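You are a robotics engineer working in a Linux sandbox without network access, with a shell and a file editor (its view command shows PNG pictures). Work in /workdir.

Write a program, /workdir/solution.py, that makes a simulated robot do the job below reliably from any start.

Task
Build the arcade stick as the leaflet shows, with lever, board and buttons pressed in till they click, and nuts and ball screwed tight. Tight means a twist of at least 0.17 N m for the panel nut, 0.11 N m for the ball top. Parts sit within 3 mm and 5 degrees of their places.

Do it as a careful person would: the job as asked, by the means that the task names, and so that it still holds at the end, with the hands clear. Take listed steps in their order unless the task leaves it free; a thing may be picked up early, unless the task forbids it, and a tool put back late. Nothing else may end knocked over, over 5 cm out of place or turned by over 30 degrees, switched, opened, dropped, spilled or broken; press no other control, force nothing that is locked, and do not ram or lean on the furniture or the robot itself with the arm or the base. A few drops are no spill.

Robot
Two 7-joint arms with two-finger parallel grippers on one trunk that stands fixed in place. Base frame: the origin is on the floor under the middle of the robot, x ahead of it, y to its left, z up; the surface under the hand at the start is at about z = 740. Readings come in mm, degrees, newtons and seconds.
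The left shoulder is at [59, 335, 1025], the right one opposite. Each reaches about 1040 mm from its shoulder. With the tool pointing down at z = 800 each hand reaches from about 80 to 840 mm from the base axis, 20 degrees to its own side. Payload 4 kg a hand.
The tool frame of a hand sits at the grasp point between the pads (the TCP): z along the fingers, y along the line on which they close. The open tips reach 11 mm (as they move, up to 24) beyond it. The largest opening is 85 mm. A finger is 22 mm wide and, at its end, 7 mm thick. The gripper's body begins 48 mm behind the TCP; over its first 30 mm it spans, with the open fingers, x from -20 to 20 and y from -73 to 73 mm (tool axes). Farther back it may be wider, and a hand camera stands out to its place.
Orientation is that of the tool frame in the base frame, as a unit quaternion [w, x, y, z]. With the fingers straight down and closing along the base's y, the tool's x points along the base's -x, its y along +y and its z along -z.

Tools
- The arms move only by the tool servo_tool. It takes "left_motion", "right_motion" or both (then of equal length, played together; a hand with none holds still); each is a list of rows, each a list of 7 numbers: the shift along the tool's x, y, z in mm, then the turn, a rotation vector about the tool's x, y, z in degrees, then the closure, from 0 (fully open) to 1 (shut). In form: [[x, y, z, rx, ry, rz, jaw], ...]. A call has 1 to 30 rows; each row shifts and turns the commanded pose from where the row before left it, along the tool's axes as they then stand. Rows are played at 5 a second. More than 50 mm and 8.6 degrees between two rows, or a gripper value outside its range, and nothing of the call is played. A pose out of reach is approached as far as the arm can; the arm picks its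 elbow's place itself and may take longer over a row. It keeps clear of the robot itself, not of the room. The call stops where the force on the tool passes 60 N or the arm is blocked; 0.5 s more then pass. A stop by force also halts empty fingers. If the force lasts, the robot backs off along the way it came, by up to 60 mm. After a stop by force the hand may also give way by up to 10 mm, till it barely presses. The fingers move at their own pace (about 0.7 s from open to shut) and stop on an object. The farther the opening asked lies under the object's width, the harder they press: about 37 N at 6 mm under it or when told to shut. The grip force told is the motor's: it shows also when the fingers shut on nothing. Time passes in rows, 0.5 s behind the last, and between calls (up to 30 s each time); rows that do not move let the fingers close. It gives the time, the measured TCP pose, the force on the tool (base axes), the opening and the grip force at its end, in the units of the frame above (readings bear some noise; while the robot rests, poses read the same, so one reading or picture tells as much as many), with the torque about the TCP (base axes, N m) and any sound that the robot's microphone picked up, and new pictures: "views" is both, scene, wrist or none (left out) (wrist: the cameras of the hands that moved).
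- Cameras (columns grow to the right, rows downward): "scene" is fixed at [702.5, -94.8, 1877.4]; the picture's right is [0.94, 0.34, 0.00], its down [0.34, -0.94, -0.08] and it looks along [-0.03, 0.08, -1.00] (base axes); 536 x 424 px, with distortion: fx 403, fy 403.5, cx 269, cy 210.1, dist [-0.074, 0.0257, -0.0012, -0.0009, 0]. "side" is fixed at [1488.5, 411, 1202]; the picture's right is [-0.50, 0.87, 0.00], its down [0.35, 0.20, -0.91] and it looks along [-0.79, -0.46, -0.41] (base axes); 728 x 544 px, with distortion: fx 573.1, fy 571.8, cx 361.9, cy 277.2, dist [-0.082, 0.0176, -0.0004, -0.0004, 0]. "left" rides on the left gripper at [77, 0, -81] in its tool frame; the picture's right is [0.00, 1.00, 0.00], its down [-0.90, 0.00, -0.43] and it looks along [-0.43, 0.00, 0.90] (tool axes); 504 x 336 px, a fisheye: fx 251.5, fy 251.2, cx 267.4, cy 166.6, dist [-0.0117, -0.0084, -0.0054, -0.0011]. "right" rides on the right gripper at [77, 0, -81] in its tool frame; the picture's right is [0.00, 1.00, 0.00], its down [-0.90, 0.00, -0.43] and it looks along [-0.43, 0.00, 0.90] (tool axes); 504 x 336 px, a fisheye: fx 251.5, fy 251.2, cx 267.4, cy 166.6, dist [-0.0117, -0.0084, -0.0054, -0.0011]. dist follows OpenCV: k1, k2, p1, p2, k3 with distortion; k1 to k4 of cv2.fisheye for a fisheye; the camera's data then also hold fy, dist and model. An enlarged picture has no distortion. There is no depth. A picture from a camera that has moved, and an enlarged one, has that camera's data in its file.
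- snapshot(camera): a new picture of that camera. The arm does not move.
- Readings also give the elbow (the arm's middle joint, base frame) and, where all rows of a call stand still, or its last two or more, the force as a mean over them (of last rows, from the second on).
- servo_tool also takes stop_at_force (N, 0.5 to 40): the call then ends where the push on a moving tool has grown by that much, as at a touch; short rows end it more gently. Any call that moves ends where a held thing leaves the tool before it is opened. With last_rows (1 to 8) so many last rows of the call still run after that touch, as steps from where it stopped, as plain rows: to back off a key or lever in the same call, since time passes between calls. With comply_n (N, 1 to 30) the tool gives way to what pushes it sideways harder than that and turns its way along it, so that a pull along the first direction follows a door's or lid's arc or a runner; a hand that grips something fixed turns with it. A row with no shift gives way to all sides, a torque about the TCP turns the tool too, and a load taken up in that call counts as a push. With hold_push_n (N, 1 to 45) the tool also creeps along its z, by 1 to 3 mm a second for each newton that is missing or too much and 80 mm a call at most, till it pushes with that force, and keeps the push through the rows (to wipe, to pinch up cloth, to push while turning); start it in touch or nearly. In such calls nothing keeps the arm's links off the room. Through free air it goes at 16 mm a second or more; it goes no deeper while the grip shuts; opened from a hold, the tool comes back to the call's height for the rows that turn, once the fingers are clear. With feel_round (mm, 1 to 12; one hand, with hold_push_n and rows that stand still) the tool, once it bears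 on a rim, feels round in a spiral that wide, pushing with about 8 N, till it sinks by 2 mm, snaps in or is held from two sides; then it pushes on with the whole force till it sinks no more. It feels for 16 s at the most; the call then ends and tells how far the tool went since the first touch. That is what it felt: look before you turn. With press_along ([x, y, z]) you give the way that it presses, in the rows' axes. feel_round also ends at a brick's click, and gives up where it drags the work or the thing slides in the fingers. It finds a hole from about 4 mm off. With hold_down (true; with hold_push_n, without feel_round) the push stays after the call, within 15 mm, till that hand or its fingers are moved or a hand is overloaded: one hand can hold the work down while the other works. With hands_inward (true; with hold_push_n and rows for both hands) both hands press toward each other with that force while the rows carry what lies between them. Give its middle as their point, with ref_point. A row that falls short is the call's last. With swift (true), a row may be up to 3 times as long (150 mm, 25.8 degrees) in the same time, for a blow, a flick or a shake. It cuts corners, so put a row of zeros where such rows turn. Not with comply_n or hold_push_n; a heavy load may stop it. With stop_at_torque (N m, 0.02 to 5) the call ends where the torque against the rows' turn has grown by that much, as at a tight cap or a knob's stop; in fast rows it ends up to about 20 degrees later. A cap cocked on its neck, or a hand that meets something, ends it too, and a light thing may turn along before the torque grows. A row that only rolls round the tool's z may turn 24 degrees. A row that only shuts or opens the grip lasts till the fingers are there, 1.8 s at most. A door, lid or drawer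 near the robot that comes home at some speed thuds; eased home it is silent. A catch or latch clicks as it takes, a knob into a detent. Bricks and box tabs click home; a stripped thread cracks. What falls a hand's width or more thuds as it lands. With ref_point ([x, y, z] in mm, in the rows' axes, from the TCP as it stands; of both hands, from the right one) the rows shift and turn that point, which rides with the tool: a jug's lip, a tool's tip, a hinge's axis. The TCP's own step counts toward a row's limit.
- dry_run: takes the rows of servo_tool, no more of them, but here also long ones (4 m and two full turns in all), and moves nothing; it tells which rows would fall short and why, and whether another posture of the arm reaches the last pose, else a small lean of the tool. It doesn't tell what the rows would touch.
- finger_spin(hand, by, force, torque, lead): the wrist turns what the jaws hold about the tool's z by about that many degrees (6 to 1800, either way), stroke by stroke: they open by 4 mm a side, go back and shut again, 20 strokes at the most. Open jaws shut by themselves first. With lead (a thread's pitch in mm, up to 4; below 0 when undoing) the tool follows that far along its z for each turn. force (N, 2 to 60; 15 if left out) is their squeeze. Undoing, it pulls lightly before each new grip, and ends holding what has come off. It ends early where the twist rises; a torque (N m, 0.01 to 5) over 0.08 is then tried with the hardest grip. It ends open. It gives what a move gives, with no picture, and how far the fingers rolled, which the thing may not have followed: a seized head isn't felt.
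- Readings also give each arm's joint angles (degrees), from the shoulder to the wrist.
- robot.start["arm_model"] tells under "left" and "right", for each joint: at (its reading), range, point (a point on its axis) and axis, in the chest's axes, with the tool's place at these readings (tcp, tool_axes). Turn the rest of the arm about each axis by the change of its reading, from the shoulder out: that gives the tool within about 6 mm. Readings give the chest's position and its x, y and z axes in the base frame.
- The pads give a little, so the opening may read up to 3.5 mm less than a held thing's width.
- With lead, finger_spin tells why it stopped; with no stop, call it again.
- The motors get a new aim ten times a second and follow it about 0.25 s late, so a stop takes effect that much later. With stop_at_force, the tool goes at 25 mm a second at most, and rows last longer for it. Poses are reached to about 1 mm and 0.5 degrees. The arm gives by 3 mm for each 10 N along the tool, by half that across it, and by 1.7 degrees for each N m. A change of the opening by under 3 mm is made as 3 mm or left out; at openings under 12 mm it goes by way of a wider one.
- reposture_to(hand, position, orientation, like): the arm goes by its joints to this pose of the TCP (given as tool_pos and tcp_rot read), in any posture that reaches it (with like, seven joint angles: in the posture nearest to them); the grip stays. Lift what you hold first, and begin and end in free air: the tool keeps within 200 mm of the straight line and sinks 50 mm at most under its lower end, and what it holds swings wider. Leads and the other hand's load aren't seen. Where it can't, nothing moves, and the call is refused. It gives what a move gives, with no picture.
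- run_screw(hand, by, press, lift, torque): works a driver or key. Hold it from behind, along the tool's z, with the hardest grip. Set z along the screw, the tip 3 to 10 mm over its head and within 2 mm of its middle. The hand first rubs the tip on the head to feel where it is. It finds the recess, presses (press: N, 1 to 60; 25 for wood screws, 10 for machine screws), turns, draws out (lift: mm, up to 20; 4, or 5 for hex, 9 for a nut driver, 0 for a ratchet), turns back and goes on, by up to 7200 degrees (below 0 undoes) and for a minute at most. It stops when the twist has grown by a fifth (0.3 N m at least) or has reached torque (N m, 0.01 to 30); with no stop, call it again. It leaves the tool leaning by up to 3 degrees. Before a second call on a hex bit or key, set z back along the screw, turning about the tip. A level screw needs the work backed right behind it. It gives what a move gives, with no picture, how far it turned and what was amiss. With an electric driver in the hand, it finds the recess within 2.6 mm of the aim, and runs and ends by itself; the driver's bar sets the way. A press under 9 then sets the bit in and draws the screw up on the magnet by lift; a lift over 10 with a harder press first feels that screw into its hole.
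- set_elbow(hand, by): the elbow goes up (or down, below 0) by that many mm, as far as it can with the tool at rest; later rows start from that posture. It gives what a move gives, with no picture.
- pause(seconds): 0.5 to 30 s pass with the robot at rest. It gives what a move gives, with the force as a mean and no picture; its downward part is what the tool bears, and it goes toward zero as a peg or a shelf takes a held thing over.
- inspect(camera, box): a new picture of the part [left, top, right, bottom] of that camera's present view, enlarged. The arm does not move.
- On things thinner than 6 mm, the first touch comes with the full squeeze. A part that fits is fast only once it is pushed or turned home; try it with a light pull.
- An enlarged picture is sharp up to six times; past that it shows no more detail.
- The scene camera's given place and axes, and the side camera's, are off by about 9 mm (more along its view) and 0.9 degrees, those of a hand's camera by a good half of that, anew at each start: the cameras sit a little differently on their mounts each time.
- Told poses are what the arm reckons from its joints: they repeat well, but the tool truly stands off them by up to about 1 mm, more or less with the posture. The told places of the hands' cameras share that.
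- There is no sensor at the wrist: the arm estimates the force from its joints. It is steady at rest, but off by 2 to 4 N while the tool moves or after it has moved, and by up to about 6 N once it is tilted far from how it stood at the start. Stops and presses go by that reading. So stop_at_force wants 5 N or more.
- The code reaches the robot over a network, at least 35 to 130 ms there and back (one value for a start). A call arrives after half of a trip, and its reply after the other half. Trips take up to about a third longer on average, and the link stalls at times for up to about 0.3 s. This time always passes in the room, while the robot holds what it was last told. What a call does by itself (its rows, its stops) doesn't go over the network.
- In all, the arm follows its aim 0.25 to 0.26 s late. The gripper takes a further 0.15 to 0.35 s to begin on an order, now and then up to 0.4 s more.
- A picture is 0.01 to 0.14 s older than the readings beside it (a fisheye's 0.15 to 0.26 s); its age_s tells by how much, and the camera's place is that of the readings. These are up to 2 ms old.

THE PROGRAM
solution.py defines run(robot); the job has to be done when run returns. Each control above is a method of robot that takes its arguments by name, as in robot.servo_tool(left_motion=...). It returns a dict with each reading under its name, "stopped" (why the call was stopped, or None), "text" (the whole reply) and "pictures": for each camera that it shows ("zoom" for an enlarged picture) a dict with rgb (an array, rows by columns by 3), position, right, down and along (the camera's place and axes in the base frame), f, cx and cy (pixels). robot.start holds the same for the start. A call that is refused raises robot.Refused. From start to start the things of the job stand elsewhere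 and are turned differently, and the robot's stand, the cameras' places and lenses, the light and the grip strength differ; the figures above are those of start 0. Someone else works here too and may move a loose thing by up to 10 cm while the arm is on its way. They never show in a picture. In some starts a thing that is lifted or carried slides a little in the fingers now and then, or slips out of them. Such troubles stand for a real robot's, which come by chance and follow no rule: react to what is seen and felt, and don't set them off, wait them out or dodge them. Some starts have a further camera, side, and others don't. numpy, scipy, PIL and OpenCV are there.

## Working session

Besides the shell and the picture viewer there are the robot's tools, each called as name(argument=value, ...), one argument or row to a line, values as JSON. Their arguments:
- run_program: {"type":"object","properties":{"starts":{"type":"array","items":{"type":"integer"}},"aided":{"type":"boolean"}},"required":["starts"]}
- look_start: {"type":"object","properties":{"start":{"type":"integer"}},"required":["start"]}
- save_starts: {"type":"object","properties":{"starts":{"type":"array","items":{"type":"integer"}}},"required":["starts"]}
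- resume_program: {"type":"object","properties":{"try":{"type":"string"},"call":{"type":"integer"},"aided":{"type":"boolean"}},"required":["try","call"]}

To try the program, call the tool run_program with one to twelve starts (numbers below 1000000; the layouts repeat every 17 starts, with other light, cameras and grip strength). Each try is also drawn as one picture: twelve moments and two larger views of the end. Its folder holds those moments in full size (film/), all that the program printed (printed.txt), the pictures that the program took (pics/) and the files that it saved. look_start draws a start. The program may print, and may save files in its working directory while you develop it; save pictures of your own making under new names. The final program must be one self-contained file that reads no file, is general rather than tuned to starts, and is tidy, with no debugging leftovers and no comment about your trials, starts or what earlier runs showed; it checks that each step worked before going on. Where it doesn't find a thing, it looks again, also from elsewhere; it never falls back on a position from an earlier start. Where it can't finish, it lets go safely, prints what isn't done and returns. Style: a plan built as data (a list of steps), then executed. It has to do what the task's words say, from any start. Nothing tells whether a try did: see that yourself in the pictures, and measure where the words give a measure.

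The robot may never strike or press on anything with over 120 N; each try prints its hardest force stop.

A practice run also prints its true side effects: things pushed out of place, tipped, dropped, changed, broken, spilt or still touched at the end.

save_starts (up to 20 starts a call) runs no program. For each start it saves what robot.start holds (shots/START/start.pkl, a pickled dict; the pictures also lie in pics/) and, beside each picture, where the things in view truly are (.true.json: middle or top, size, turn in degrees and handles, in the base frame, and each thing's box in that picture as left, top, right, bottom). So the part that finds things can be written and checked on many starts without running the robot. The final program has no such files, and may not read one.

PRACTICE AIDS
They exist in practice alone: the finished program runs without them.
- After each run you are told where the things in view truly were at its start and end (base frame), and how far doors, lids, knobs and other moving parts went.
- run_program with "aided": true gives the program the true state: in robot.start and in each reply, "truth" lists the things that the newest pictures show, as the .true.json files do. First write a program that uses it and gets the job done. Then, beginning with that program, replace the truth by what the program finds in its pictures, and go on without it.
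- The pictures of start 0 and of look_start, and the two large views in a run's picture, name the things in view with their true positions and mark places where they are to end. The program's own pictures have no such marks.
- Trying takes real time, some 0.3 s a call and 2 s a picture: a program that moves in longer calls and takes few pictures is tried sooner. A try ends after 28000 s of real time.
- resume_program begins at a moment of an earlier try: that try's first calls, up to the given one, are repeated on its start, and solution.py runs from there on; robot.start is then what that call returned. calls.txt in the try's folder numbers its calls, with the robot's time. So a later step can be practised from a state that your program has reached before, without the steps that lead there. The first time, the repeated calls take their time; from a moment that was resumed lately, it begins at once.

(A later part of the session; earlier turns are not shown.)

```bash
cd /workdir && wc -l src/*.py && cat src/a_geom.py src/b_kin.py src/c_shot.py
```

```text
    94 src/a_geom.py
    83 src/b_kin.py
   134 src/c_shot.py
   232 src/d_solid.py
   140 src/e_parts.py
   306 src/f_hand.py
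   157 src/g_sight.py
   250 src/h_bench.py
   277 src/i_carry.py
   308 src/j_build.py
    42 src/k_plan.py
  2023 total
import collections
import functools
import itertools
import math
import re

import cv2
import numpy as np
from scipy.optimize import least_squares
from scipy.spatial.transform import Rotation

# ---------------------------------------------------------------- geometry

X, Y, Z = np.eye(3)


def unit(v):
    v = np.asarray(v, float)
    return v / (np.sqrt((v * v).sum(-1, keepdims=True)) + 1e-12)


def wrap(deg, period=360.0):
    return (deg + period / 2) % period - period / 2


def heading(deg):
    return np.array([math.cos(math.radians(deg)), math.sin(math.radians(deg)), 0.0])


def bearing(v):
    return math.degrees(math.atan2(v[1], v[0]))


def rot(vec_deg):
    return cv2.Rodrigues(np.radians(np.asarray(vec_deg, float)))[0]


def rotvec(R):
    return np.degrees(Rotation.from_matrix(R[:3, :3]).as_rotvec())


def frame(R=np.eye(3), p=(0, 0, 0)):
    T = np.eye(4)
    T[:3, :3], T[:3, 3] = R, p
    return T


def flat(x, y, z, yaw):
    return frame(rot(Z * yaw), (x, y, z))


def inverse(T):
    return frame(T[:3, :3].T, -T[:3, :3].T @ T[:3, 3])


def apply(T, P):
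    return np.asarray(P, float) @ T[:3, :3].T + T[:3, 3]


def shifted(T, d):
    return frame(T[:3, :3], T[:3, 3] + d)


def backed(T, mm):
    return shifted(T, -mm * T[:3, 2])


def turned(T, vec_deg, pivot):
    R = rot(vec_deg)
    return frame(R @ T[:3, :3], pivot + R @ (T[:3, 3] - pivot))


def tool_pose(p, yaw, lean=0.0):
    """Fingers down with the camera towards yaw; lean swings the fingers towards the camera's side."""
    x = heading(yaw)
    return frame(np.column_stack([x, np.cross(-Z, x), -Z]) @ rot(Y * lean), p)


def between(A, B, s):
    R = A[:3, :3] @ rot(s * rotvec(A[:3, :3].T @ B[:3, :3]))
    return frame(R, A[:3, 3] + s * (B[:3, 3] - A[:3, 3]))


def gap(A, B):
    return np.linalg.norm(A[:3, 3] - B[:3, 3]), np.linalg.norm(rotvec(A[:3, :3].T @ B[:3, :3]))


def glide(A, B, steps, laps=0):
    """Poses from A to B: a straight line, the shortest swing of the fingers, and a roll with extra laps."""
    axis = np.cross(A[:3, 2], B[:3, 2])
    swing = unit(axis) * math.degrees(math.atan2(np.linalg.norm(axis), A[:3, 2] @ B[:3, 2]))
    roll = rotvec((rot(swing) @ A[:3, :3]).T @ B[:3, :3])[2] + 360 * laps
    return [frame(rot(swing * s) @ A[:3, :3] @ rot(Z * roll * s), A[:3, 3] + s * (B[:3, 3] - A[:3, 3]))
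            for s in np.arange(1, steps + 1) / steps]


# ---------------------------------------------------------------- arm kinematics

WRIST = 309.5
SWIVELS = (0, -25, 25, -55, 55, -90, 90)


class Kinematics:
    """One arm as a chain of axes, from the model that the robot tells at the start."""

    def __init__(self, model, chest):
        self.zero = np.array(model["at"], float)
        self.low, self.high = np.array(model["range"], float).T
        self.points = apply(chest, model["point"])
        self.axes = unit(model["axis"]) @ chest[:3, :3].T
        u, _, vt = np.linalg.svd(np.array(model["tool_axes"], float).T)
        self.home = chest @ frame(u @ vt, model["tcp"])
        self.cross = np.array([np.cross(np.eye(3), a) for a in self.axes])
        self.square = self.cross @ self.cross
        self.shoulder = self.points[1]
        self.senses = np.sign(self.chain(np.zeros(7))[2][0, :, 2])
        self.roll_sense = np.sign(self.axes[6] @ self.home[:3, 2])

    def chain(self, Q):
        """Tool poses, joint points and joint axes for a batch of postures."""
        a = np.radians(np.atleast_2d(Q) - self.zero)[..., None, None]
        steps = np.eye(3) + np.sin(a) * self.cross + (1 - np.cos(a)) * self.square
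        n = len(a)
        R, p = np.tile(np.eye(3), (n, 1, 1)), np.zeros((n, 3))
        points, axes = np.empty((n, 7, 3)), np.empty((n, 7, 3))
        for j in range(7):
            points[:, j], axes[:, j] = R @ self.points[j] + p, R @ self.axes[j]
            R = R @ steps[:, j]
            p = points[:, j] - R @ self.points[j]
        T = np.tile(np.eye(4), (n, 1, 1))
        T[:, :3, :3], T[:, :3, 3] = R @ self.home[:3, :3], R @ self.home[:3, 3] + p
        return T, points, axes

    def solve(self, goals, seeds, rounds=25):
        """Damped least squares from each seed; gives the postures and which of them reach their goal."""
        Q = np.array(np.atleast_2d(seeds), float)
        goals = np.broadcast_to(goals, (len(Q), 4, 4))
        miss = np.full(len(Q), np.inf)
        for _ in range(rounds):
            live = np.flatnonzero(miss > 0.2)
            if not len(live):
                break
            T, points, axes = self.chain(Q[live])
            turn = Rotation.from_matrix(goals[live, :3, :3] @ T[:, :3, :3].transpose(0, 2, 1)).as_rotvec()
            error = np.hstack([goals[live, :3, 3] - T[:, :3, 3], 250 * turn])
            miss[live] = np.linalg.norm(error, axis=1)
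            J = np.concatenate([np.cross(axes, T[:, None, :3, 3] - points), 250 * axes], 2)
            damping = (20 + 8 * miss[live])[:, None, None] * np.eye(6)
            step = np.degrees(J @ np.linalg.solve(J.transpose(0, 2, 1) @ J + damping, error[..., None]))[..., 0]
            Q[live] += step / np.maximum(1, np.abs(step).max(1, keepdims=True) / 25)
            Q[live, 3] = np.maximum(Q[live, 3], 3)
        return Q, miss < 1.0

    def slack(self, Q):
        """Degrees left to the nearest joint limit."""
        return np.minimum(Q - self.low, self.high - Q).min(-1)

    def span(self, goals):
        """Distance from the shoulder to the wrist."""
        return np.linalg.norm(goals[..., :3, 3] - WRIST * goals[..., :3, 2] - self.shoulder, axis=-1)

    def postures(self, goals):
        """For each goal, postures with the elbow swung to several sides: (goal's index, posture) arrays."""
        index = np.repeat(np.arange(len(goals)), len(SWIVELS))
        goals = goals[index]
        Q = np.tile([0.0, 50, 0, 70, 0, 60, 0], (len(index), 1))
        Q[:, 2] = np.resize(SWIVELS, len(Q))
        Q[:, 4] = -0.7 * Q[:, 2]
        have = self.chain(Q)[1][:, 5] - self.shoulder
        want = goals[:, :3, 3] - WRIST * goals[:, :3, 2] - self.shoulder
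        Q[:, 0] = self.senses[0] * np.degrees(np.arctan2(want[:, 1], want[:, 0]) - np.arctan2(have[:, 1], have[:, 0]))
        rest = self.chain(Q)[0][:, :3, :3].transpose(0, 2, 1) @ goals[:, :3, :3]
        Q[:, 6] = self.senses[6] * np.degrees(np.arctan2(rest[:, 1, 0] - rest[:, 0, 1], rest[:, 0, 0] + rest[:, 1, 1]))
        Q, reached = self.solve(goals, Q, 35)
        Q = wrap(Q)
        keep = reached & (self.slack(Q) > 6) & (Q[:, 1] > -25)
        return index[keep], Q[keep]


# ---------------------------------------------------------------- pictures

# Brightness and two colour differences; these weigh more, so that shadows count for less than things.
TONES = np.array([[12, 12, 12], [60, -60, 0], [30, 30, -60]], np.float32)


class Shot:
    """A picture with its lens and the camera's pose in the base frame."""

    def __init__(self, picture, fix=np.eye(4)):
        self.rgb = np.asarray(picture["rgb"], np.float32)
        u, _, vt = np.linalg.svd(np.column_stack([picture["right"], picture["down"], picture["along"]]))
        self.told = frame(u @ vt, picture["position"])
        self.pose = self.told @ fix
        self.f = np.array([picture["f"], picture.get("fy", picture["f"])], float)
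        self.centre = np.array([picture["cx"], picture["cy"]], float)
        self.dist = picture.get("dist")
        self.fisheye = picture.get("model") == "fisheye"
        self.size = np.array(self.rgb.shape[1::-1])
        self.hidden = np.zeros(self.rgb.shape[:2], np.uint8)
        self.smooth = cv2.GaussianBlur(self.rgb, (0, 0), 0.7)
        self.tone = cv2.transform(np.log(self.smooth + 30), TONES)
        self.fields, self.blockers = {}, []

    @property
    def eye(self):
        return self.pose[:3, 3]

    def bend(self, xy):
        if self.dist is None:
            return xy
        k, r2 = self.dist, (xy * xy).sum(-1, keepdims=True) + 1e-12
        if self.fisheye:
            t = np.arctan(np.sqrt(r2))
            s = np.minimum(t * t, 1.4)
            return xy * t * (1 + s * (k[0] + s * (k[1] + s * (k[2] + s * k[3])))) / np.sqrt(r2)
        r2 = np.minimum(r2, 1.5)
        p = np.array([k[3], k[2]])
        return xy * (1 + r2 * (k[0] + r2 * (k[1] + r2 * k[4])) + 2 * (xy @ p)[..., None]) + r2 * p

    def project(self, P):
        d = (np.asarray(P, float) - self.eye) @ self.pose[:3, :3]
        return self.bend(d[..., :2] / np.maximum(d[..., 2:], 1e-3)) * self.f + self.centre

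    def rays(self, uv):
        seen = (np.asarray(uv, float) - self.centre) / self.f
        xy = seen + 1e-9
        for _ in range(40 if self.dist is not None else 0):
            xy = xy + seen - self.bend(xy)
        return unit(np.concatenate([xy, np.ones_like(xy[..., :1])], -1) @ self.pose[:3, :3].T)

    def on_plane(self, uv, z):
        d = self.rays(uv)
        return self.eye + d * (z - self.eye[2]) / d[..., 2:]

    def shows(self, uv, margin=2):
        inside = ((uv >= margin) & (uv < self.size - 1 - margin)).all(-1)
        at = np.clip(uv, 0, self.size - 1).astype(int)
        return inside & (self.hidden[at[..., 1], at[..., 0]] == 0)

    def colours(self, uv, image=None):
        image = self.rgb if image is None else image
        grid = np.asarray(uv, np.float32)
        grid = grid if grid.ndim == 3 else grid.reshape(-1, 1, 2)
        out = cv2.remap(image, grid, None, cv2.INTER_LINEAR, borderMode=cv2.BORDER_REPLICATE)
        return out.reshape(np.shape(uv)[:-1] + image.shape[2:])

    def hide(self, mask):
        self.hidden = self.hidden | mask
        for key, field in self.fields.items():
            if key != "tints":
                field[1:-1, 1:-1][mask > 0] = 0

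    def scale(self, P):
        """Pixels per millimetre at P."""
        across = unit(np.cross(P - self.eye, self.pose[:3, 1]))
        return float(np.linalg.norm(self.project(P + across) - self.project(P)))


def reduced(picture, k):
    """An enlarged picture, scaled down by k."""
    rgb = cv2.resize(np.asarray(picture["rgb"]), None, fx=k, fy=k, interpolation=cv2.INTER_AREA)
    return dict(picture, rgb=rgb, f=k * picture["f"], fy=k * picture.get("fy", picture["f"]),
                cx=k * (picture["cx"] + 0.5) - 0.5, cy=k * (picture["cy"] + 0.5) - 0.5)


def top_view(whole, tiles, low, high, plane):
    """A picture and its enlarged tiles, redrawn as seen straight down with 1 mm a pixel on the plane."""
    eye = whole.eye
    xs, ys = np.meshgrid(np.arange(low[0], high[0]), np.arange(high[1], low[1], -1))
    P = np.dstack([xs, ys, np.full(xs.shape, plane)]).astype(np.float32)
    uv = whole.project(P)
    rgb, seen = whole.colours(uv), whole.shows(uv)
    plain = rgb.copy()
    for tile in tiles:
        uv = tile.project(P)
        inside = tile.shows(uv, 4) & seen
        if inside.sum() > 500:
            sharp = tile.colours(uv)[inside]
            rgb[inside] = sharp * np.median((plain[inside][::7] + 1) / (sharp[::7] + 1), axis=0)
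    view = Shot({"rgb": rgb, "position": eye, "right": X, "down": -Y, "along": -Z, "f": eye[2] - plane,
                 "cx": eye[0] - low[0], "cy": high[1] - eye[1]})
    view.hidden = (~seen).astype(np.uint8)
    return view


def ramp(value, off, on):
    return np.clip((value - off) / (on - off), 0, 1)


def tints(shot):
    """Per pixel, how much it looks like each of the kit's colours, as against the table round it."""
    if "tints" not in shot.fields:
        image = np.clip(shot.smooth, 1, 255)
        hue, sat, value = cv2.split(cv2.cvtColor(image / 255, cv2.COLOR_RGB2HSV))
        woody = (shot.hidden == 0) & (sat > 0.3) & (value > 0.15) & (hue > 14) & (hue < 40)
        wood = np.median(hue[woody]) if woody.sum() > 500 else 28.0
        small = cv2.resize(image, None, fx=0.125, fy=0.125, interpolation=cv2.INTER_AREA).astype(np.uint8)
        ground = cv2.resize(cv2.medianBlur(small, 15), tuple(shot.size.tolist())) + 1.0
        hue = wrap(hue - wood)
        out = {"red": ramp(hue, -10, -15) * ramp(hue, -65, -50) * ramp(sat, 0.25, 0.4),
               "yellow": ramp(hue, 7, 12) * ramp(hue, 45, 35) * ramp(sat, 0.15, 0.3),
               "green": ramp(np.abs(hue - 100), 60, 45) * ramp(sat, 0.12, 0.25),
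               "blue": ramp(np.abs(wrap(hue + 170)), 40, 25) * ramp(sat, 0.12, 0.25)}
        out = {name: tint * ramp(value, 0.05, 0.1) for name, tint in out.items()}
        neutral = np.maximum(ramp(sat, 0.42, 0.28), ramp(value, 0.16, 0.1))
        out["white"] = ramp(image[..., 2] / ground[..., 2], 1.08, 1.25) * neutral
        out["black"] = ramp(image[..., 0] / ground[..., 0], 0.85, 0.7) * neutral
        out["brass"] = np.maximum(out["yellow"], out["white"])
        out["grey"] = neutral
        shot.fields["tints"] = {name: (tint * (shot.hidden == 0)).astype(np.float32) for name, tint in out.items()}
    return shot.fields["tints"]
```

```bash
cd /workdir && cat src/d_solid.py src/e_parts.py
```

```text
# ---------------------------------------------------------------- shapes and how they are matched to pictures

class Solid:
    """Upright cylinders (x, y, r, z0, z1), boxes (low, high), a sphere, and rings and patches drawn on them."""

    def __init__(self, cylinders=(), boxes=(), sphere=None, rings=(), patches=()):
        self.cylinders = np.array(cylinders, float).reshape(-1, 5)
        self.boxes = np.array(boxes, float).reshape(-1, 2, 3)
        self.sphere, self.rings, self.patches = sphere, list(rings), list(patches)
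        self.cloud = self.lines(4.0)[0] if sphere is None else sphere * unit(
            np.array([[math.cos(2.4 * i), math.sin(2.4 * i), math.tan(math.asin(i / 100 - 0.995))] for i in range(200)]))
        self.middle = (self.cloud.min(0) + self.cloud.max(0)) / 2
        self.radius = np.linalg.norm(self.cloud - self.middle, axis=1).max()

    @staticmethod
    def ring(centre, r, step, u=X, v=Y):
        a = np.linspace(0, 2 * np.pi, max(12, int(2 * np.pi * r / step)), endpoint=False)[:, None]
        return centre + r * (np.cos(a) * u + np.sin(a) * v), np.cos(a) * v - np.sin(a) * u

    @staticmethod
    def segment(a, b, step):
        n = max(2, int(np.linalg.norm(b - a) / step))
        return a + (b - a) * (np.arange(n)[:, None] + 0.5) / n, np.tile(unit(b - a), (n, 1))

    def trace(self, rings, boxes, step):
        out = [(np.zeros((0, 3)), np.zeros((0, 3)))] + [self.ring((x, y, z), r, step) for x, y, r, z in rings]
        for box in np.array(boxes, float):
            for axis in np.flatnonzero(box[1] - box[0] > 0):
                starts = {(box[i, 0], box[j, 1], box[k, 2]) for i, j, k in np.ndindex(2, 2, 2) if (i, j, k)[axis] == 0}
                out += [self.segment(np.array(a), a + np.eye(3)[axis] * (box[1] - box[0]), step) for a in sorted(starts)]
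        return tuple(map(np.vstack, zip(*out)))

    @functools.cache
    def lines(self, step):
        """Points and directions along the edges of its cylinders and boxes."""
        return self.trace([(x, y, r, z) for x, y, r, *ends in self.cylinders for z in ends], self.boxes, step)

    @functools.cache
    def drawn(self, step):
        return self.trace(self.rings, self.patches, step)

    def distance(self, P):
        """How far each point is from the solid; below 0 inside."""
        out = np.linalg.norm(P, axis=1) - self.sphere if self.sphere else np.full(len(P), np.inf)
        excess = [np.maximum(low - P, P - high) for low, high in self.boxes]
        excess += [np.c_[np.hypot(P[:, 0] - x, P[:, 1] - y) - r, np.maximum(z0 - P[:, 2], P[:, 2] - z1)]
                   for x, y, r, z0, z1 in self.cylinders]
        for e in excess:
            out = np.minimum(out, np.linalg.norm(np.maximum(e, 0), axis=1) + np.minimum(e.max(1), 0))
        return out

    def hides(self, P, eye, grow=-0.12):
        """Whether the solid lies between the eye and each point."""
        d = eye - P + 1e-7
        blocked = np.zeros(len(P), bool)
        for low, high in self.boxes:
            a, b = (low - grow - P) / d, (high + grow - P) / d
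            blocked |= np.maximum(np.minimum(a, b).max(1), 0) < np.minimum(np.maximum(a, b).min(1), 1)
        for x, y, r, z0, z1 in self.cylinders:
            q, dd = P[:, :2] - (x, y), (d[:, :2] ** 2).sum(1)
            mid = -(q * d[:, :2]).sum(1) / dd
            half = np.sqrt(np.maximum(mid ** 2 - ((q * q).sum(1) - (r + grow) ** 2) / dd, 0))
            a, b = (z0 - grow - P[:, 2]) / d[:, 2], (z1 + grow - P[:, 2]) / d[:, 2]
            blocked |= np.maximum(np.maximum(mid - half, np.minimum(a, b)), 0) < np.minimum(mid + half, np.maximum(a, b))
        if self.sphere:
            along = np.clip(-(P * d).sum(1) / (d * d).sum(1), 0, 1)[:, None]
            blocked |= np.linalg.norm(P + along * d, axis=1) < self.sphere + grow
        return blocked

    def edges(self, eye, step):
        """The edges seen from the eye, in the solid's own frame: points, directions, and weights that favour its rim."""
        out = [self.drawn(step), self.lines(step)]
        for x, y, r, z0, z1 in self.cylinders:
            to_eye = eye - (x, y, eye[2])
            far = np.linalg.norm(to_eye)
            if far > 1.2 * r and z1 - z0 > 2.5:
                for sign in (1, -1):
                    foot = r * heading(bearing(to_eye) + sign * math.degrees(math.acos(r / far))) + (x, y, 0)
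                    out.append(self.segment(foot + z0 * Z, foot + z1 * Z, step))
        if self.sphere:
            k, u = self.sphere / np.linalg.norm(eye), unit(np.cross(eye, (0.3, 0.9, 0.01)))
            out.append(self.ring(eye * k * k, self.sphere * math.sqrt(1 - k * k), step, u, np.cross(unit(eye), u)))
        P, D = map(np.vstack, zip(*out))
        seen = ~self.hides(P, eye)
        P, D, drawn = P[seen], D[seen], (np.arange(len(P)) < len(self.drawn(step)[0]))[seen]
        side, behind = 0.5 * unit(np.cross(D, eye - P)), P + 2 * self.radius * unit(P - eye)
        inner = self.hides(np.vstack([behind + side, behind - side]), eye).reshape(2, -1).all(0)
        return P, D, np.where(inner & ~drawn, 0.3, 1.0)


def merged(parts):
    """One solid of several, each with a pose that is square to the axes."""
    cylinders, boxes, rings, patches = [], [], [], []
    for solid, T in parts:
        cylinders += [(*apply(T, (x, y, 0))[:2], r, *(np.array(ends) + T[2, 3])) for x, y, r, *ends in solid.cylinders]
        rings += [(*apply(T, (x, y, 0))[:2], r, z + T[2, 3]) for x, y, r, z in solid.rings]
        cylinders += [(*T[:2, 3], solid.sphere, T[2, 3] - solid.sphere, T[2, 3] + solid.sphere)] if solid.sphere else []
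        boxes += [np.sort(apply(T, corners), 0).round(3) for corners in solid.boxes]
        patches += [np.sort(apply(T, corners), 0).round(3) for corners in solid.patches]
    return Solid(cylinders, boxes, None, rings, patches)


def outline(shot, solid, T, step=None):
    """Where a solid's visible edges fall in a picture: points in space, pixels, normals and weights."""
    if step is None:
        step = max(3.0 / shot.scale(apply(T, solid.middle)), solid.radius / 100)
        step = 2.0 ** round(math.log2(step))
    P, D, weight = solid.edges(apply(inverse(T), shot.eye), step)
    P, D = apply(T, P), D @ T[:3, :3].T
    uv = shot.project(P)
    along = shot.project(P + 0.2 * D) - uv
    size = np.linalg.norm(along, axis=1)
    keep = size > 0.25 * (np.percentile(size, 80) if len(size) else 0)
    for blocker, place in shot.blockers:
        back = inverse(place)
        keep &= ~blocker.hides(apply(back, P), apply(back, shot.eye), 0.8)
    return P[keep], uv[keep], unit(along[keep])[:, ::-1] * (1, -1), weight[keep]


def silhouette(shot, solid, T, grow=0.0):
    mask = np.zeros(shot.hidden.shape, np.uint8)
    hull = cv2.convexHull(np.clip(shot.project(apply(T, solid.cloud)), -3000, 3000).round().astype(np.int32))
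    cv2.fillConvexPoly(mask, hull, 1)
    width = int(round(2 * abs(grow) * shot.scale(apply(T, solid.middle))))
    if width:
        cv2.polylines(mask, [hull], True, int(grow > 0), min(width, 200))
    return mask


def doubled(normal):
    return np.c_[normal[:, 0] ** 2 - normal[:, 1] ** 2, 2 * normal[:, 0] * normal[:, 1]]


def edge_field(shot, blur):
    """Per pixel, with a blank border: how clearly an edge runs there, as a vector at twice its normal's angle."""
    if blur not in shot.fields:
        image = cv2.GaussianBlur(shot.tone, (0, 0), math.sqrt(blur ** 2 - 0.5))
        gx, gy = (cv2.Sobel(image, cv2.CV_32F, *k, scale=0.125) for k in ((1, 0), (0, 1)))
        xx, yy, xy = (cv2.transform(a * b, np.ones((1, 3))) for a, b in ((gx, gx), (gy, gy), (gx, gy)))
        field = np.dstack([xx - yy, 2 * xy]) * ((shot.hidden == 0) / (xx + yy + np.float32(1.2 / blur ** 1.4)))[..., None]
        shot.fields[blur] = np.pad(field, ((1, 1), (1, 1), (0, 0)))
    return shot.fields[blur]


def search(shot, solid, poses, reach, slide=(X, Y)):
    """Tries each pose slid by up to reach mm; gives (score, pose) pairs, the best first."""
    found = []
    for T in poses:
        middle = apply(T, solid.middle)
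        _, uv, normal, weight = outline(shot, solid, T)
        span = int(reach * shot.scale(middle)) + 1
        keep = np.flatnonzero(((uv > -span) & (uv < shot.size + span)).all(1))
        if len(keep) < 8:
            continue
        keep = keep[np.linspace(0, len(keep) - 1, min(len(keep), 200)).astype(int)]
        uv, wanted = uv[keep], doubled(normal[keep]) * weight[keep, None] / weight[keep].sum()
        soft = 1.0 if span < 16 else 2.0 if span < 40 else 4.0
        stride = max(int(soft), span // 80)
        offsets = np.arange(-(span // stride), span // stride + 1) * stride
        field = edge_field(shot, soft)
        cols = np.clip(uv[:, :1].round().astype(int) + offsets, -1, shot.size[0]) + 1
        rows = np.clip(uv[:, 1:].round().astype(int) + offsets, -1, shot.size[1]) + 1
        patch = field.reshape(-1, 2).take(rows[:, :, None] * field.shape[1] + cols[:, None, :], axis=0)
        score = (patch.reshape(len(uv), -1, 2) @ np.float32(wanted)[..., None]).sum(0).reshape(len(offsets), -1)
        score[np.hypot(offsets[:, None], offsets) > span] = -1
        i, j = np.unravel_index(score.argmax(), score.shape)
        ray = shot.rays(shot.project(middle) + (offsets[j], offsets[i]))
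        up = np.cross(*slide)
        found.append((float(score[i, j]), shifted(T, shot.eye + ray * ((middle - shot.eye) @ up) / (ray @ up) - middle)))
    return sorted(found, key=lambda pair: -pair[0])


def agreement(shot, solid, T):
    """How well the picture's edges run along the solid's visible outline: 0 by chance, 1 at best."""
    _, uv, normal, weight = outline(shot, solid, T)
    shown = shot.shows(uv)
    if shown.sum() < np.clip(0.25 * len(uv), 10, 80):
        return 0.0
    field = shot.colours(uv[shown] + 1, edge_field(shot, 1.0))
    return float(np.average((field * doubled(normal[shown])).sum(1), weights=weight[shown]))


def edge_offsets(shot, uv, normal, span):
    """For each outline point, the distance along its normal to the nearest clear edge, and its strength."""
    s = np.arange(-span - 1.5, span + 1.6, 0.5)
    across = normal[:, None, ::-1] * (1, -1)
    line = uv[:, None] + s[:, None] * normal[:, None]
    profile = sum(shot.colours(line + k * across, shot.tone) for k in (-1.2, 0, 1.2)) / 3
    slope = np.linalg.norm(profile[:, 2:] - profile[:, :-2], axis=2)
    before, here, after, s = slope[:, :-2], slope[:, 1:-1], slope[:, 2:], s[2:-2]
    merit = np.where((here >= before) & (here > after), here / (here + 3) * np.exp(-0.5 * (s / span) ** 2), 0)
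    rows, k = np.arange(len(uv)), merit.argmax(1)
    a, b, c = before[rows, k], here[rows, k], after[rows, k]
    offset = s[k] + 0.25 * (a - c) / np.minimum(a - 2 * b + c, -1e-6)
    usable = (merit[rows, k] > 0) & shot.shows(line[:, 0]) & shot.shows(line[:, -1])
    return np.where(usable, offset, 0), usable * b * b / (b * b + 2.0)


def refine(shots, solid, T, freedom, axes=np.eye(3), pivot=None, spans=(4, 3, 2, 2, 1.5)):
    """Fits a pose to the edges in the pictures.

    freedom: how far it may plausibly shift (mm) and turn (degrees) along the given axes.
    """
    start, centre = T, apply(T, solid.middle) if pivot is None else pivot
    freedom, total = np.asarray(freedom, float), np.zeros(6)

    def moved(p):
        return shifted(turned(start, axes @ p[3:], centre), axes @ p[:3])

    for span in spans:
        rows, offsets, weights = [], [], []
        for shot in shots:
            P, uv, normal, _ = outline(shot, solid, T)
            if not len(P):
                continue
            offset, weight = edge_offsets(shot, uv, normal, span)
            shifts = [axes[:, k] for k in range(3)] + [np.radians(np.cross(axes[:, k], P - centre)) for k in range(3)]
            rows.append(np.column_stack([((shot.project(P + 0.1 * d) - uv) * normal).sum(1) * 10 for d in shifts]))
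            offsets.append(offset)
            weights.append(weight)
        if not rows:
            return T
        J, offset, weight = np.vstack(rows) * freedom, np.concatenate(offsets), np.concatenate(weights)
        step, prior = np.zeros(6), total / np.maximum(freedom, 1e-9)
        for width in span * np.array([0.8, 0.5, 0.35, 0.3, 0.3]):
            w = weight / (1 + ((offset - J @ step) / width) ** 2) ** 2
            step = np.linalg.solve(J.T @ (w[:, None] * J) + 3 * np.eye(6), J.T @ (w * offset) - 3 * prior)
        total = total + step * freedom
        T = moved(total)
    return T


# ---------------------------------------------------------------- the kit, in mm; origins lie under the middle

TABLE = 740.0
FLOOR, RIM, DECK = 8.0, 50.0, 54.0
LEVER_AT, BOARD_AT = (-82, -24), (-70, 42)
STUDS = [(-115, 58), (115, 58)]
BUTTON_HOLES = {"red": [(-20, -57), (-20, -17)], "yellow": [(19, -44), (19, -4)],
                "green": [(58, -44), (58, -4)], "blue": [(97, -51), (97, -11)]}
BIG_HOLES = [hole for column in BUTTON_HOLES.values() for hole in column]
SMALL_HOLES = [(19, 56), (58, 56)]
EASEL_LEAN = 29.7
PITCH = 1.0


class Grip(collections.namedtuple("Grip", "point closing width bite play", defaults=[14.0])):
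    """The fingers close along closing (None: any way across the thing's axis), their tips bite past the point."""

    @property
    def opening(self):
        return self.width + self.play


class Kind:
    """A kind of thing.

    rests: how it can lie, as its frame over a point of the table. period: the turn after which it is the same.
    grips: the first one is for fitting it. pinches: rough grips, only for setting it elsewhere.
    """

    def __init__(self, solid, grips=(), pinches=(), period=0, lying=None, inverted=None, height=0.0, usual="upright"):
        self.solid, self.grips, self.pinches, self.period, self.usual = solid, list(grips), list(pinches), period, usual
        self.rests = {"upright": frame(p=Z * height)}
        for name, tilt in (("lying", lying), ("inverted", inverted)):
            if tilt:
                R = rot(Y * tilt)
                low = (solid.cloud @ R.T)[:, 2].min()
                self.rests[name] = frame(R, -(R @ solid.middle) * (1, 1, 0) - low * Z)


def box(x, y, z0, z1, at=(0, 0)):
    return (at[0] - x, at[1] - y, z0), (at[0] + x, at[1] + y, z1)


def slants(point, u, v, bite):
    """Grips at a slant on the rectangle that u and v span round the point."""
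    ways = [math.cos(a) * unit(u) + math.sin(a) * unit(v) for a in np.radians(range(15, 180, 15))]
    return [Grip(point, way, abs(way @ u) + abs(way @ v), bite) for way in ways]


def button(r, flange, plunger, usual):
    solid = Solid([(0, 0, r, 2.7, 27), (0, 0, flange, 27, 29.7), (0, 0, plunger, 30.7, 34), (0, 0, r - 2, 0, 2.6)])
    return Kind(solid, [Grip((0, 0, 28.3), None, 2 * flange, 5)], slants((0, 0, 17), 2 * flange * Y, 33 * Z, 8), lying=85, inverted=180, usual=usual)


BRACKETS = [box(*size, 15, 15, np.add(LEVER_AT, np.multiply(at, (i, j))))
            for i in (-1, 1) for j in (-1, 1) for size, at in (((6, 1.5), (20, 27.9)), ((1.5, 6), (27.9, 20)))]
CASE = Kind(Solid(
    [(x, y, r, FLOOR, top) for x, y in STUDS for r, top in ((6, RIM), (3, 66))]
    + [(BOARD_AT[0] + x, BOARD_AT[1], r, FLOOR, top) for x in (-24, 24) for r, top in ((5, 13.5), (2, 19))],
    [box(130, 1.5, 0, RIM, (0, y)) for y in (-83.5, 83.5)] + [box(1.5, 85, 0, RIM, (x, 0)) for x in (-128.5, 128.5)]
    + [box(130, 85, 0, FLOOR)], patches=BRACKETS + [box(126.3, 81.6, FLOOR, FLOOR)]), period=360)
CASE_MARKS = Solid(CASE.solid.cylinders, patches=BRACKETS)
PANEL = Kind(Solid(
    boxes=[box(130, 85, 0, 4)],
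    rings=[(x, y, r, 4) for holes, r in ((BIG_HOLES, 15), (SMALL_HOLES, 12), ([LEVER_AT], 8), (STUDS, 3.3))
           for x, y in holes]),
    [Grip((*np.mean(pair, 0), 4), Y, 10, 10, 21) for pair in BUTTON_HOLES.values()], period=360, height=12.0)
LEVER = Kind(
    Solid([(0, 0, 10, 32.5, 35), (0, 0, 3.9, 35, 79.5), (0, 0, 3, 79.5, 88)], [box(26, 26, 0, 30), box(26, 26, 30, 32.5)],
          patches=[box(13.2, 0, 8.7, 22.5, (0, s)) for s in (-26, 26)] + [box(0, 13.2, 8.7, 22.5, (s, 0)) for s in (-26, 26)]),
    [Grip((0, 0, 29), Y, 52, 6.5), Grip((0, 0, 18), Y, 52, 8)],
    slants((-4, 0, 16), 52 * Y, 32.5 * Z, 9) + [Grip((-17, 0, 16), Z, 32.5, 3), Grip((0, 0, 52), Y, 7.8, 7)],
    period=90, lying=90, usual="lying")
BOARD = Kind(
    Solid(boxes=[box(30, 17, 0, 1.6)] + [box(17, 4.5, 1.6, 13, (0, y)) for y in (-12.5, 12.5)],
          rings=[(x, 0, 2.4, 1.6) for x in (-24, 24)], patches=[box(5, 5, 3, 3)]),
    [Grip((0, 0, 8), Y, 34, 4.5)], slants((0, 0, 8), 34 * Y, 34 * X, 4.5), period=180)
BUTTON, SMALL = button(14.85, 17, 12.7, "upright"), button(11.85, 14, 9.7, "lying")
NUT = Kind(Solid([(0, 0, 12.8, 0, 10)], rings=[(0, 0, 3.3, 10)]), [Grip((0, 0, 6), None, 25.6, 2.5)])
SLEEVE = Kind(Solid([(0, 0, 7, 0, 40.6)], rings=[(0, 0, 4.3, 40.6)]), [Grip((0, 0, 28), None, 14, 5)], lying=90)
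COVER = Kind(Solid([(0, 0, 19, 0, 1.6), (0, 0, 9.6, 1.6, 11.4)], rings=[(0, 0, 7.2, 11.4)]), [Grip((0, 0, 7), None, 19.2, 3.5)])
BALL = Kind(Solid(sphere=17.5), [Grip((0, 0, 0), None, 35, 8)], height=17.3)
LEAFLET = Kind(Solid(boxes=[((-210, -3, 0), (210, 0, 305))]), period=360)
LEAFLET.rests["upright"] = frame(rot(X * EASEL_LEAN), Z)
EASEL_FOOT = Solid(boxes=[((-210, -180, 0), (210, -10, 12)), ((-180, -165, 0), (180, -95, 160))])


class Thing:
    def __init__(self, name, kind, colour=None, pose=None):
        self.name, self.kind, self.colour, self.pose = name, kind, colour, pose
        self.solid, self.seat = kind.solid, None
        self.last, self.visited, self.vain = None, [], []

    @property
    def middle(self):
        return apply(self.pose, self.kind.solid.middle)

    @property
    def rest(self):
        up = self.pose[2, 2]
        return "upright" if up > 0.7 else "inverted" if up < -0.7 else "lying"

    def likelihood(self, pose):
        """How much a sighting counts, given where the thing was last and where it was looked for in vain."""
        P = apply(pose, self.kind.solid.middle)
        far = self.last is not None and np.linalg.norm((P - self.last)[:2]) > 150
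        return 0.75 ** far * 0.7 ** sum(np.linalg.norm(P - Q) < 15 for Q in self.vain)

    def bodies(self, pose=None):
        """The solids that it stands in the way with."""
        pose = self.pose if pose is None else pose
        foot = [(EASEL_FOOT, pose @ inverse(LEAFLET.rests["upright"]))] if self.kind is LEAFLET else []
        return [(self.solid, pose)] + foot


def kit():
    things = [Thing("leaflet", LEAFLET, "grey"), Thing("case", CASE, "grey"), Thing("panel", PANEL, "grey"),
              Thing("lever", LEVER, "white"), Thing("board", BOARD, "green"), Thing("sleeve", SLEEVE, "red"),
              Thing("dust cover", COVER, "black"), Thing("ball", BALL, "red")]
    for _ in range(2):
        things += [Thing("nut", NUT, "brass"), Thing("small button", SMALL, "white")]
        things += [Thing(colour + " button", BUTTON, colour) for colour in BUTTON_HOLES]
    return things


def clearance(bodies, centres, radii):
    """For each row of spheres, the least room between them and the bodies, counted up to 40 mm."""
    P, r = centres.reshape(-1, 3), np.broadcast_to(radii, centres.shape[:-1]).ravel()
    room = np.full(len(P), 40.0)
    for solid, T in bodies:
        corners = apply(T, solid.cloud)
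        low, high = corners.min(0) - 40, corners.max(0) + 40
        near = np.flatnonzero(P[:, 2] - r < high[2])
        for axis in (0, 1):
            near = near[(P[near, axis] + r[near] > low[axis]) & (P[near, axis] - r[near] < high[axis])]
        if len(near):
            room[near] = np.minimum(room[near], solid.distance(apply(inverse(T), P[near])) - r[near])
    return room.reshape(centres.shape[:-1]).min(-1)
```

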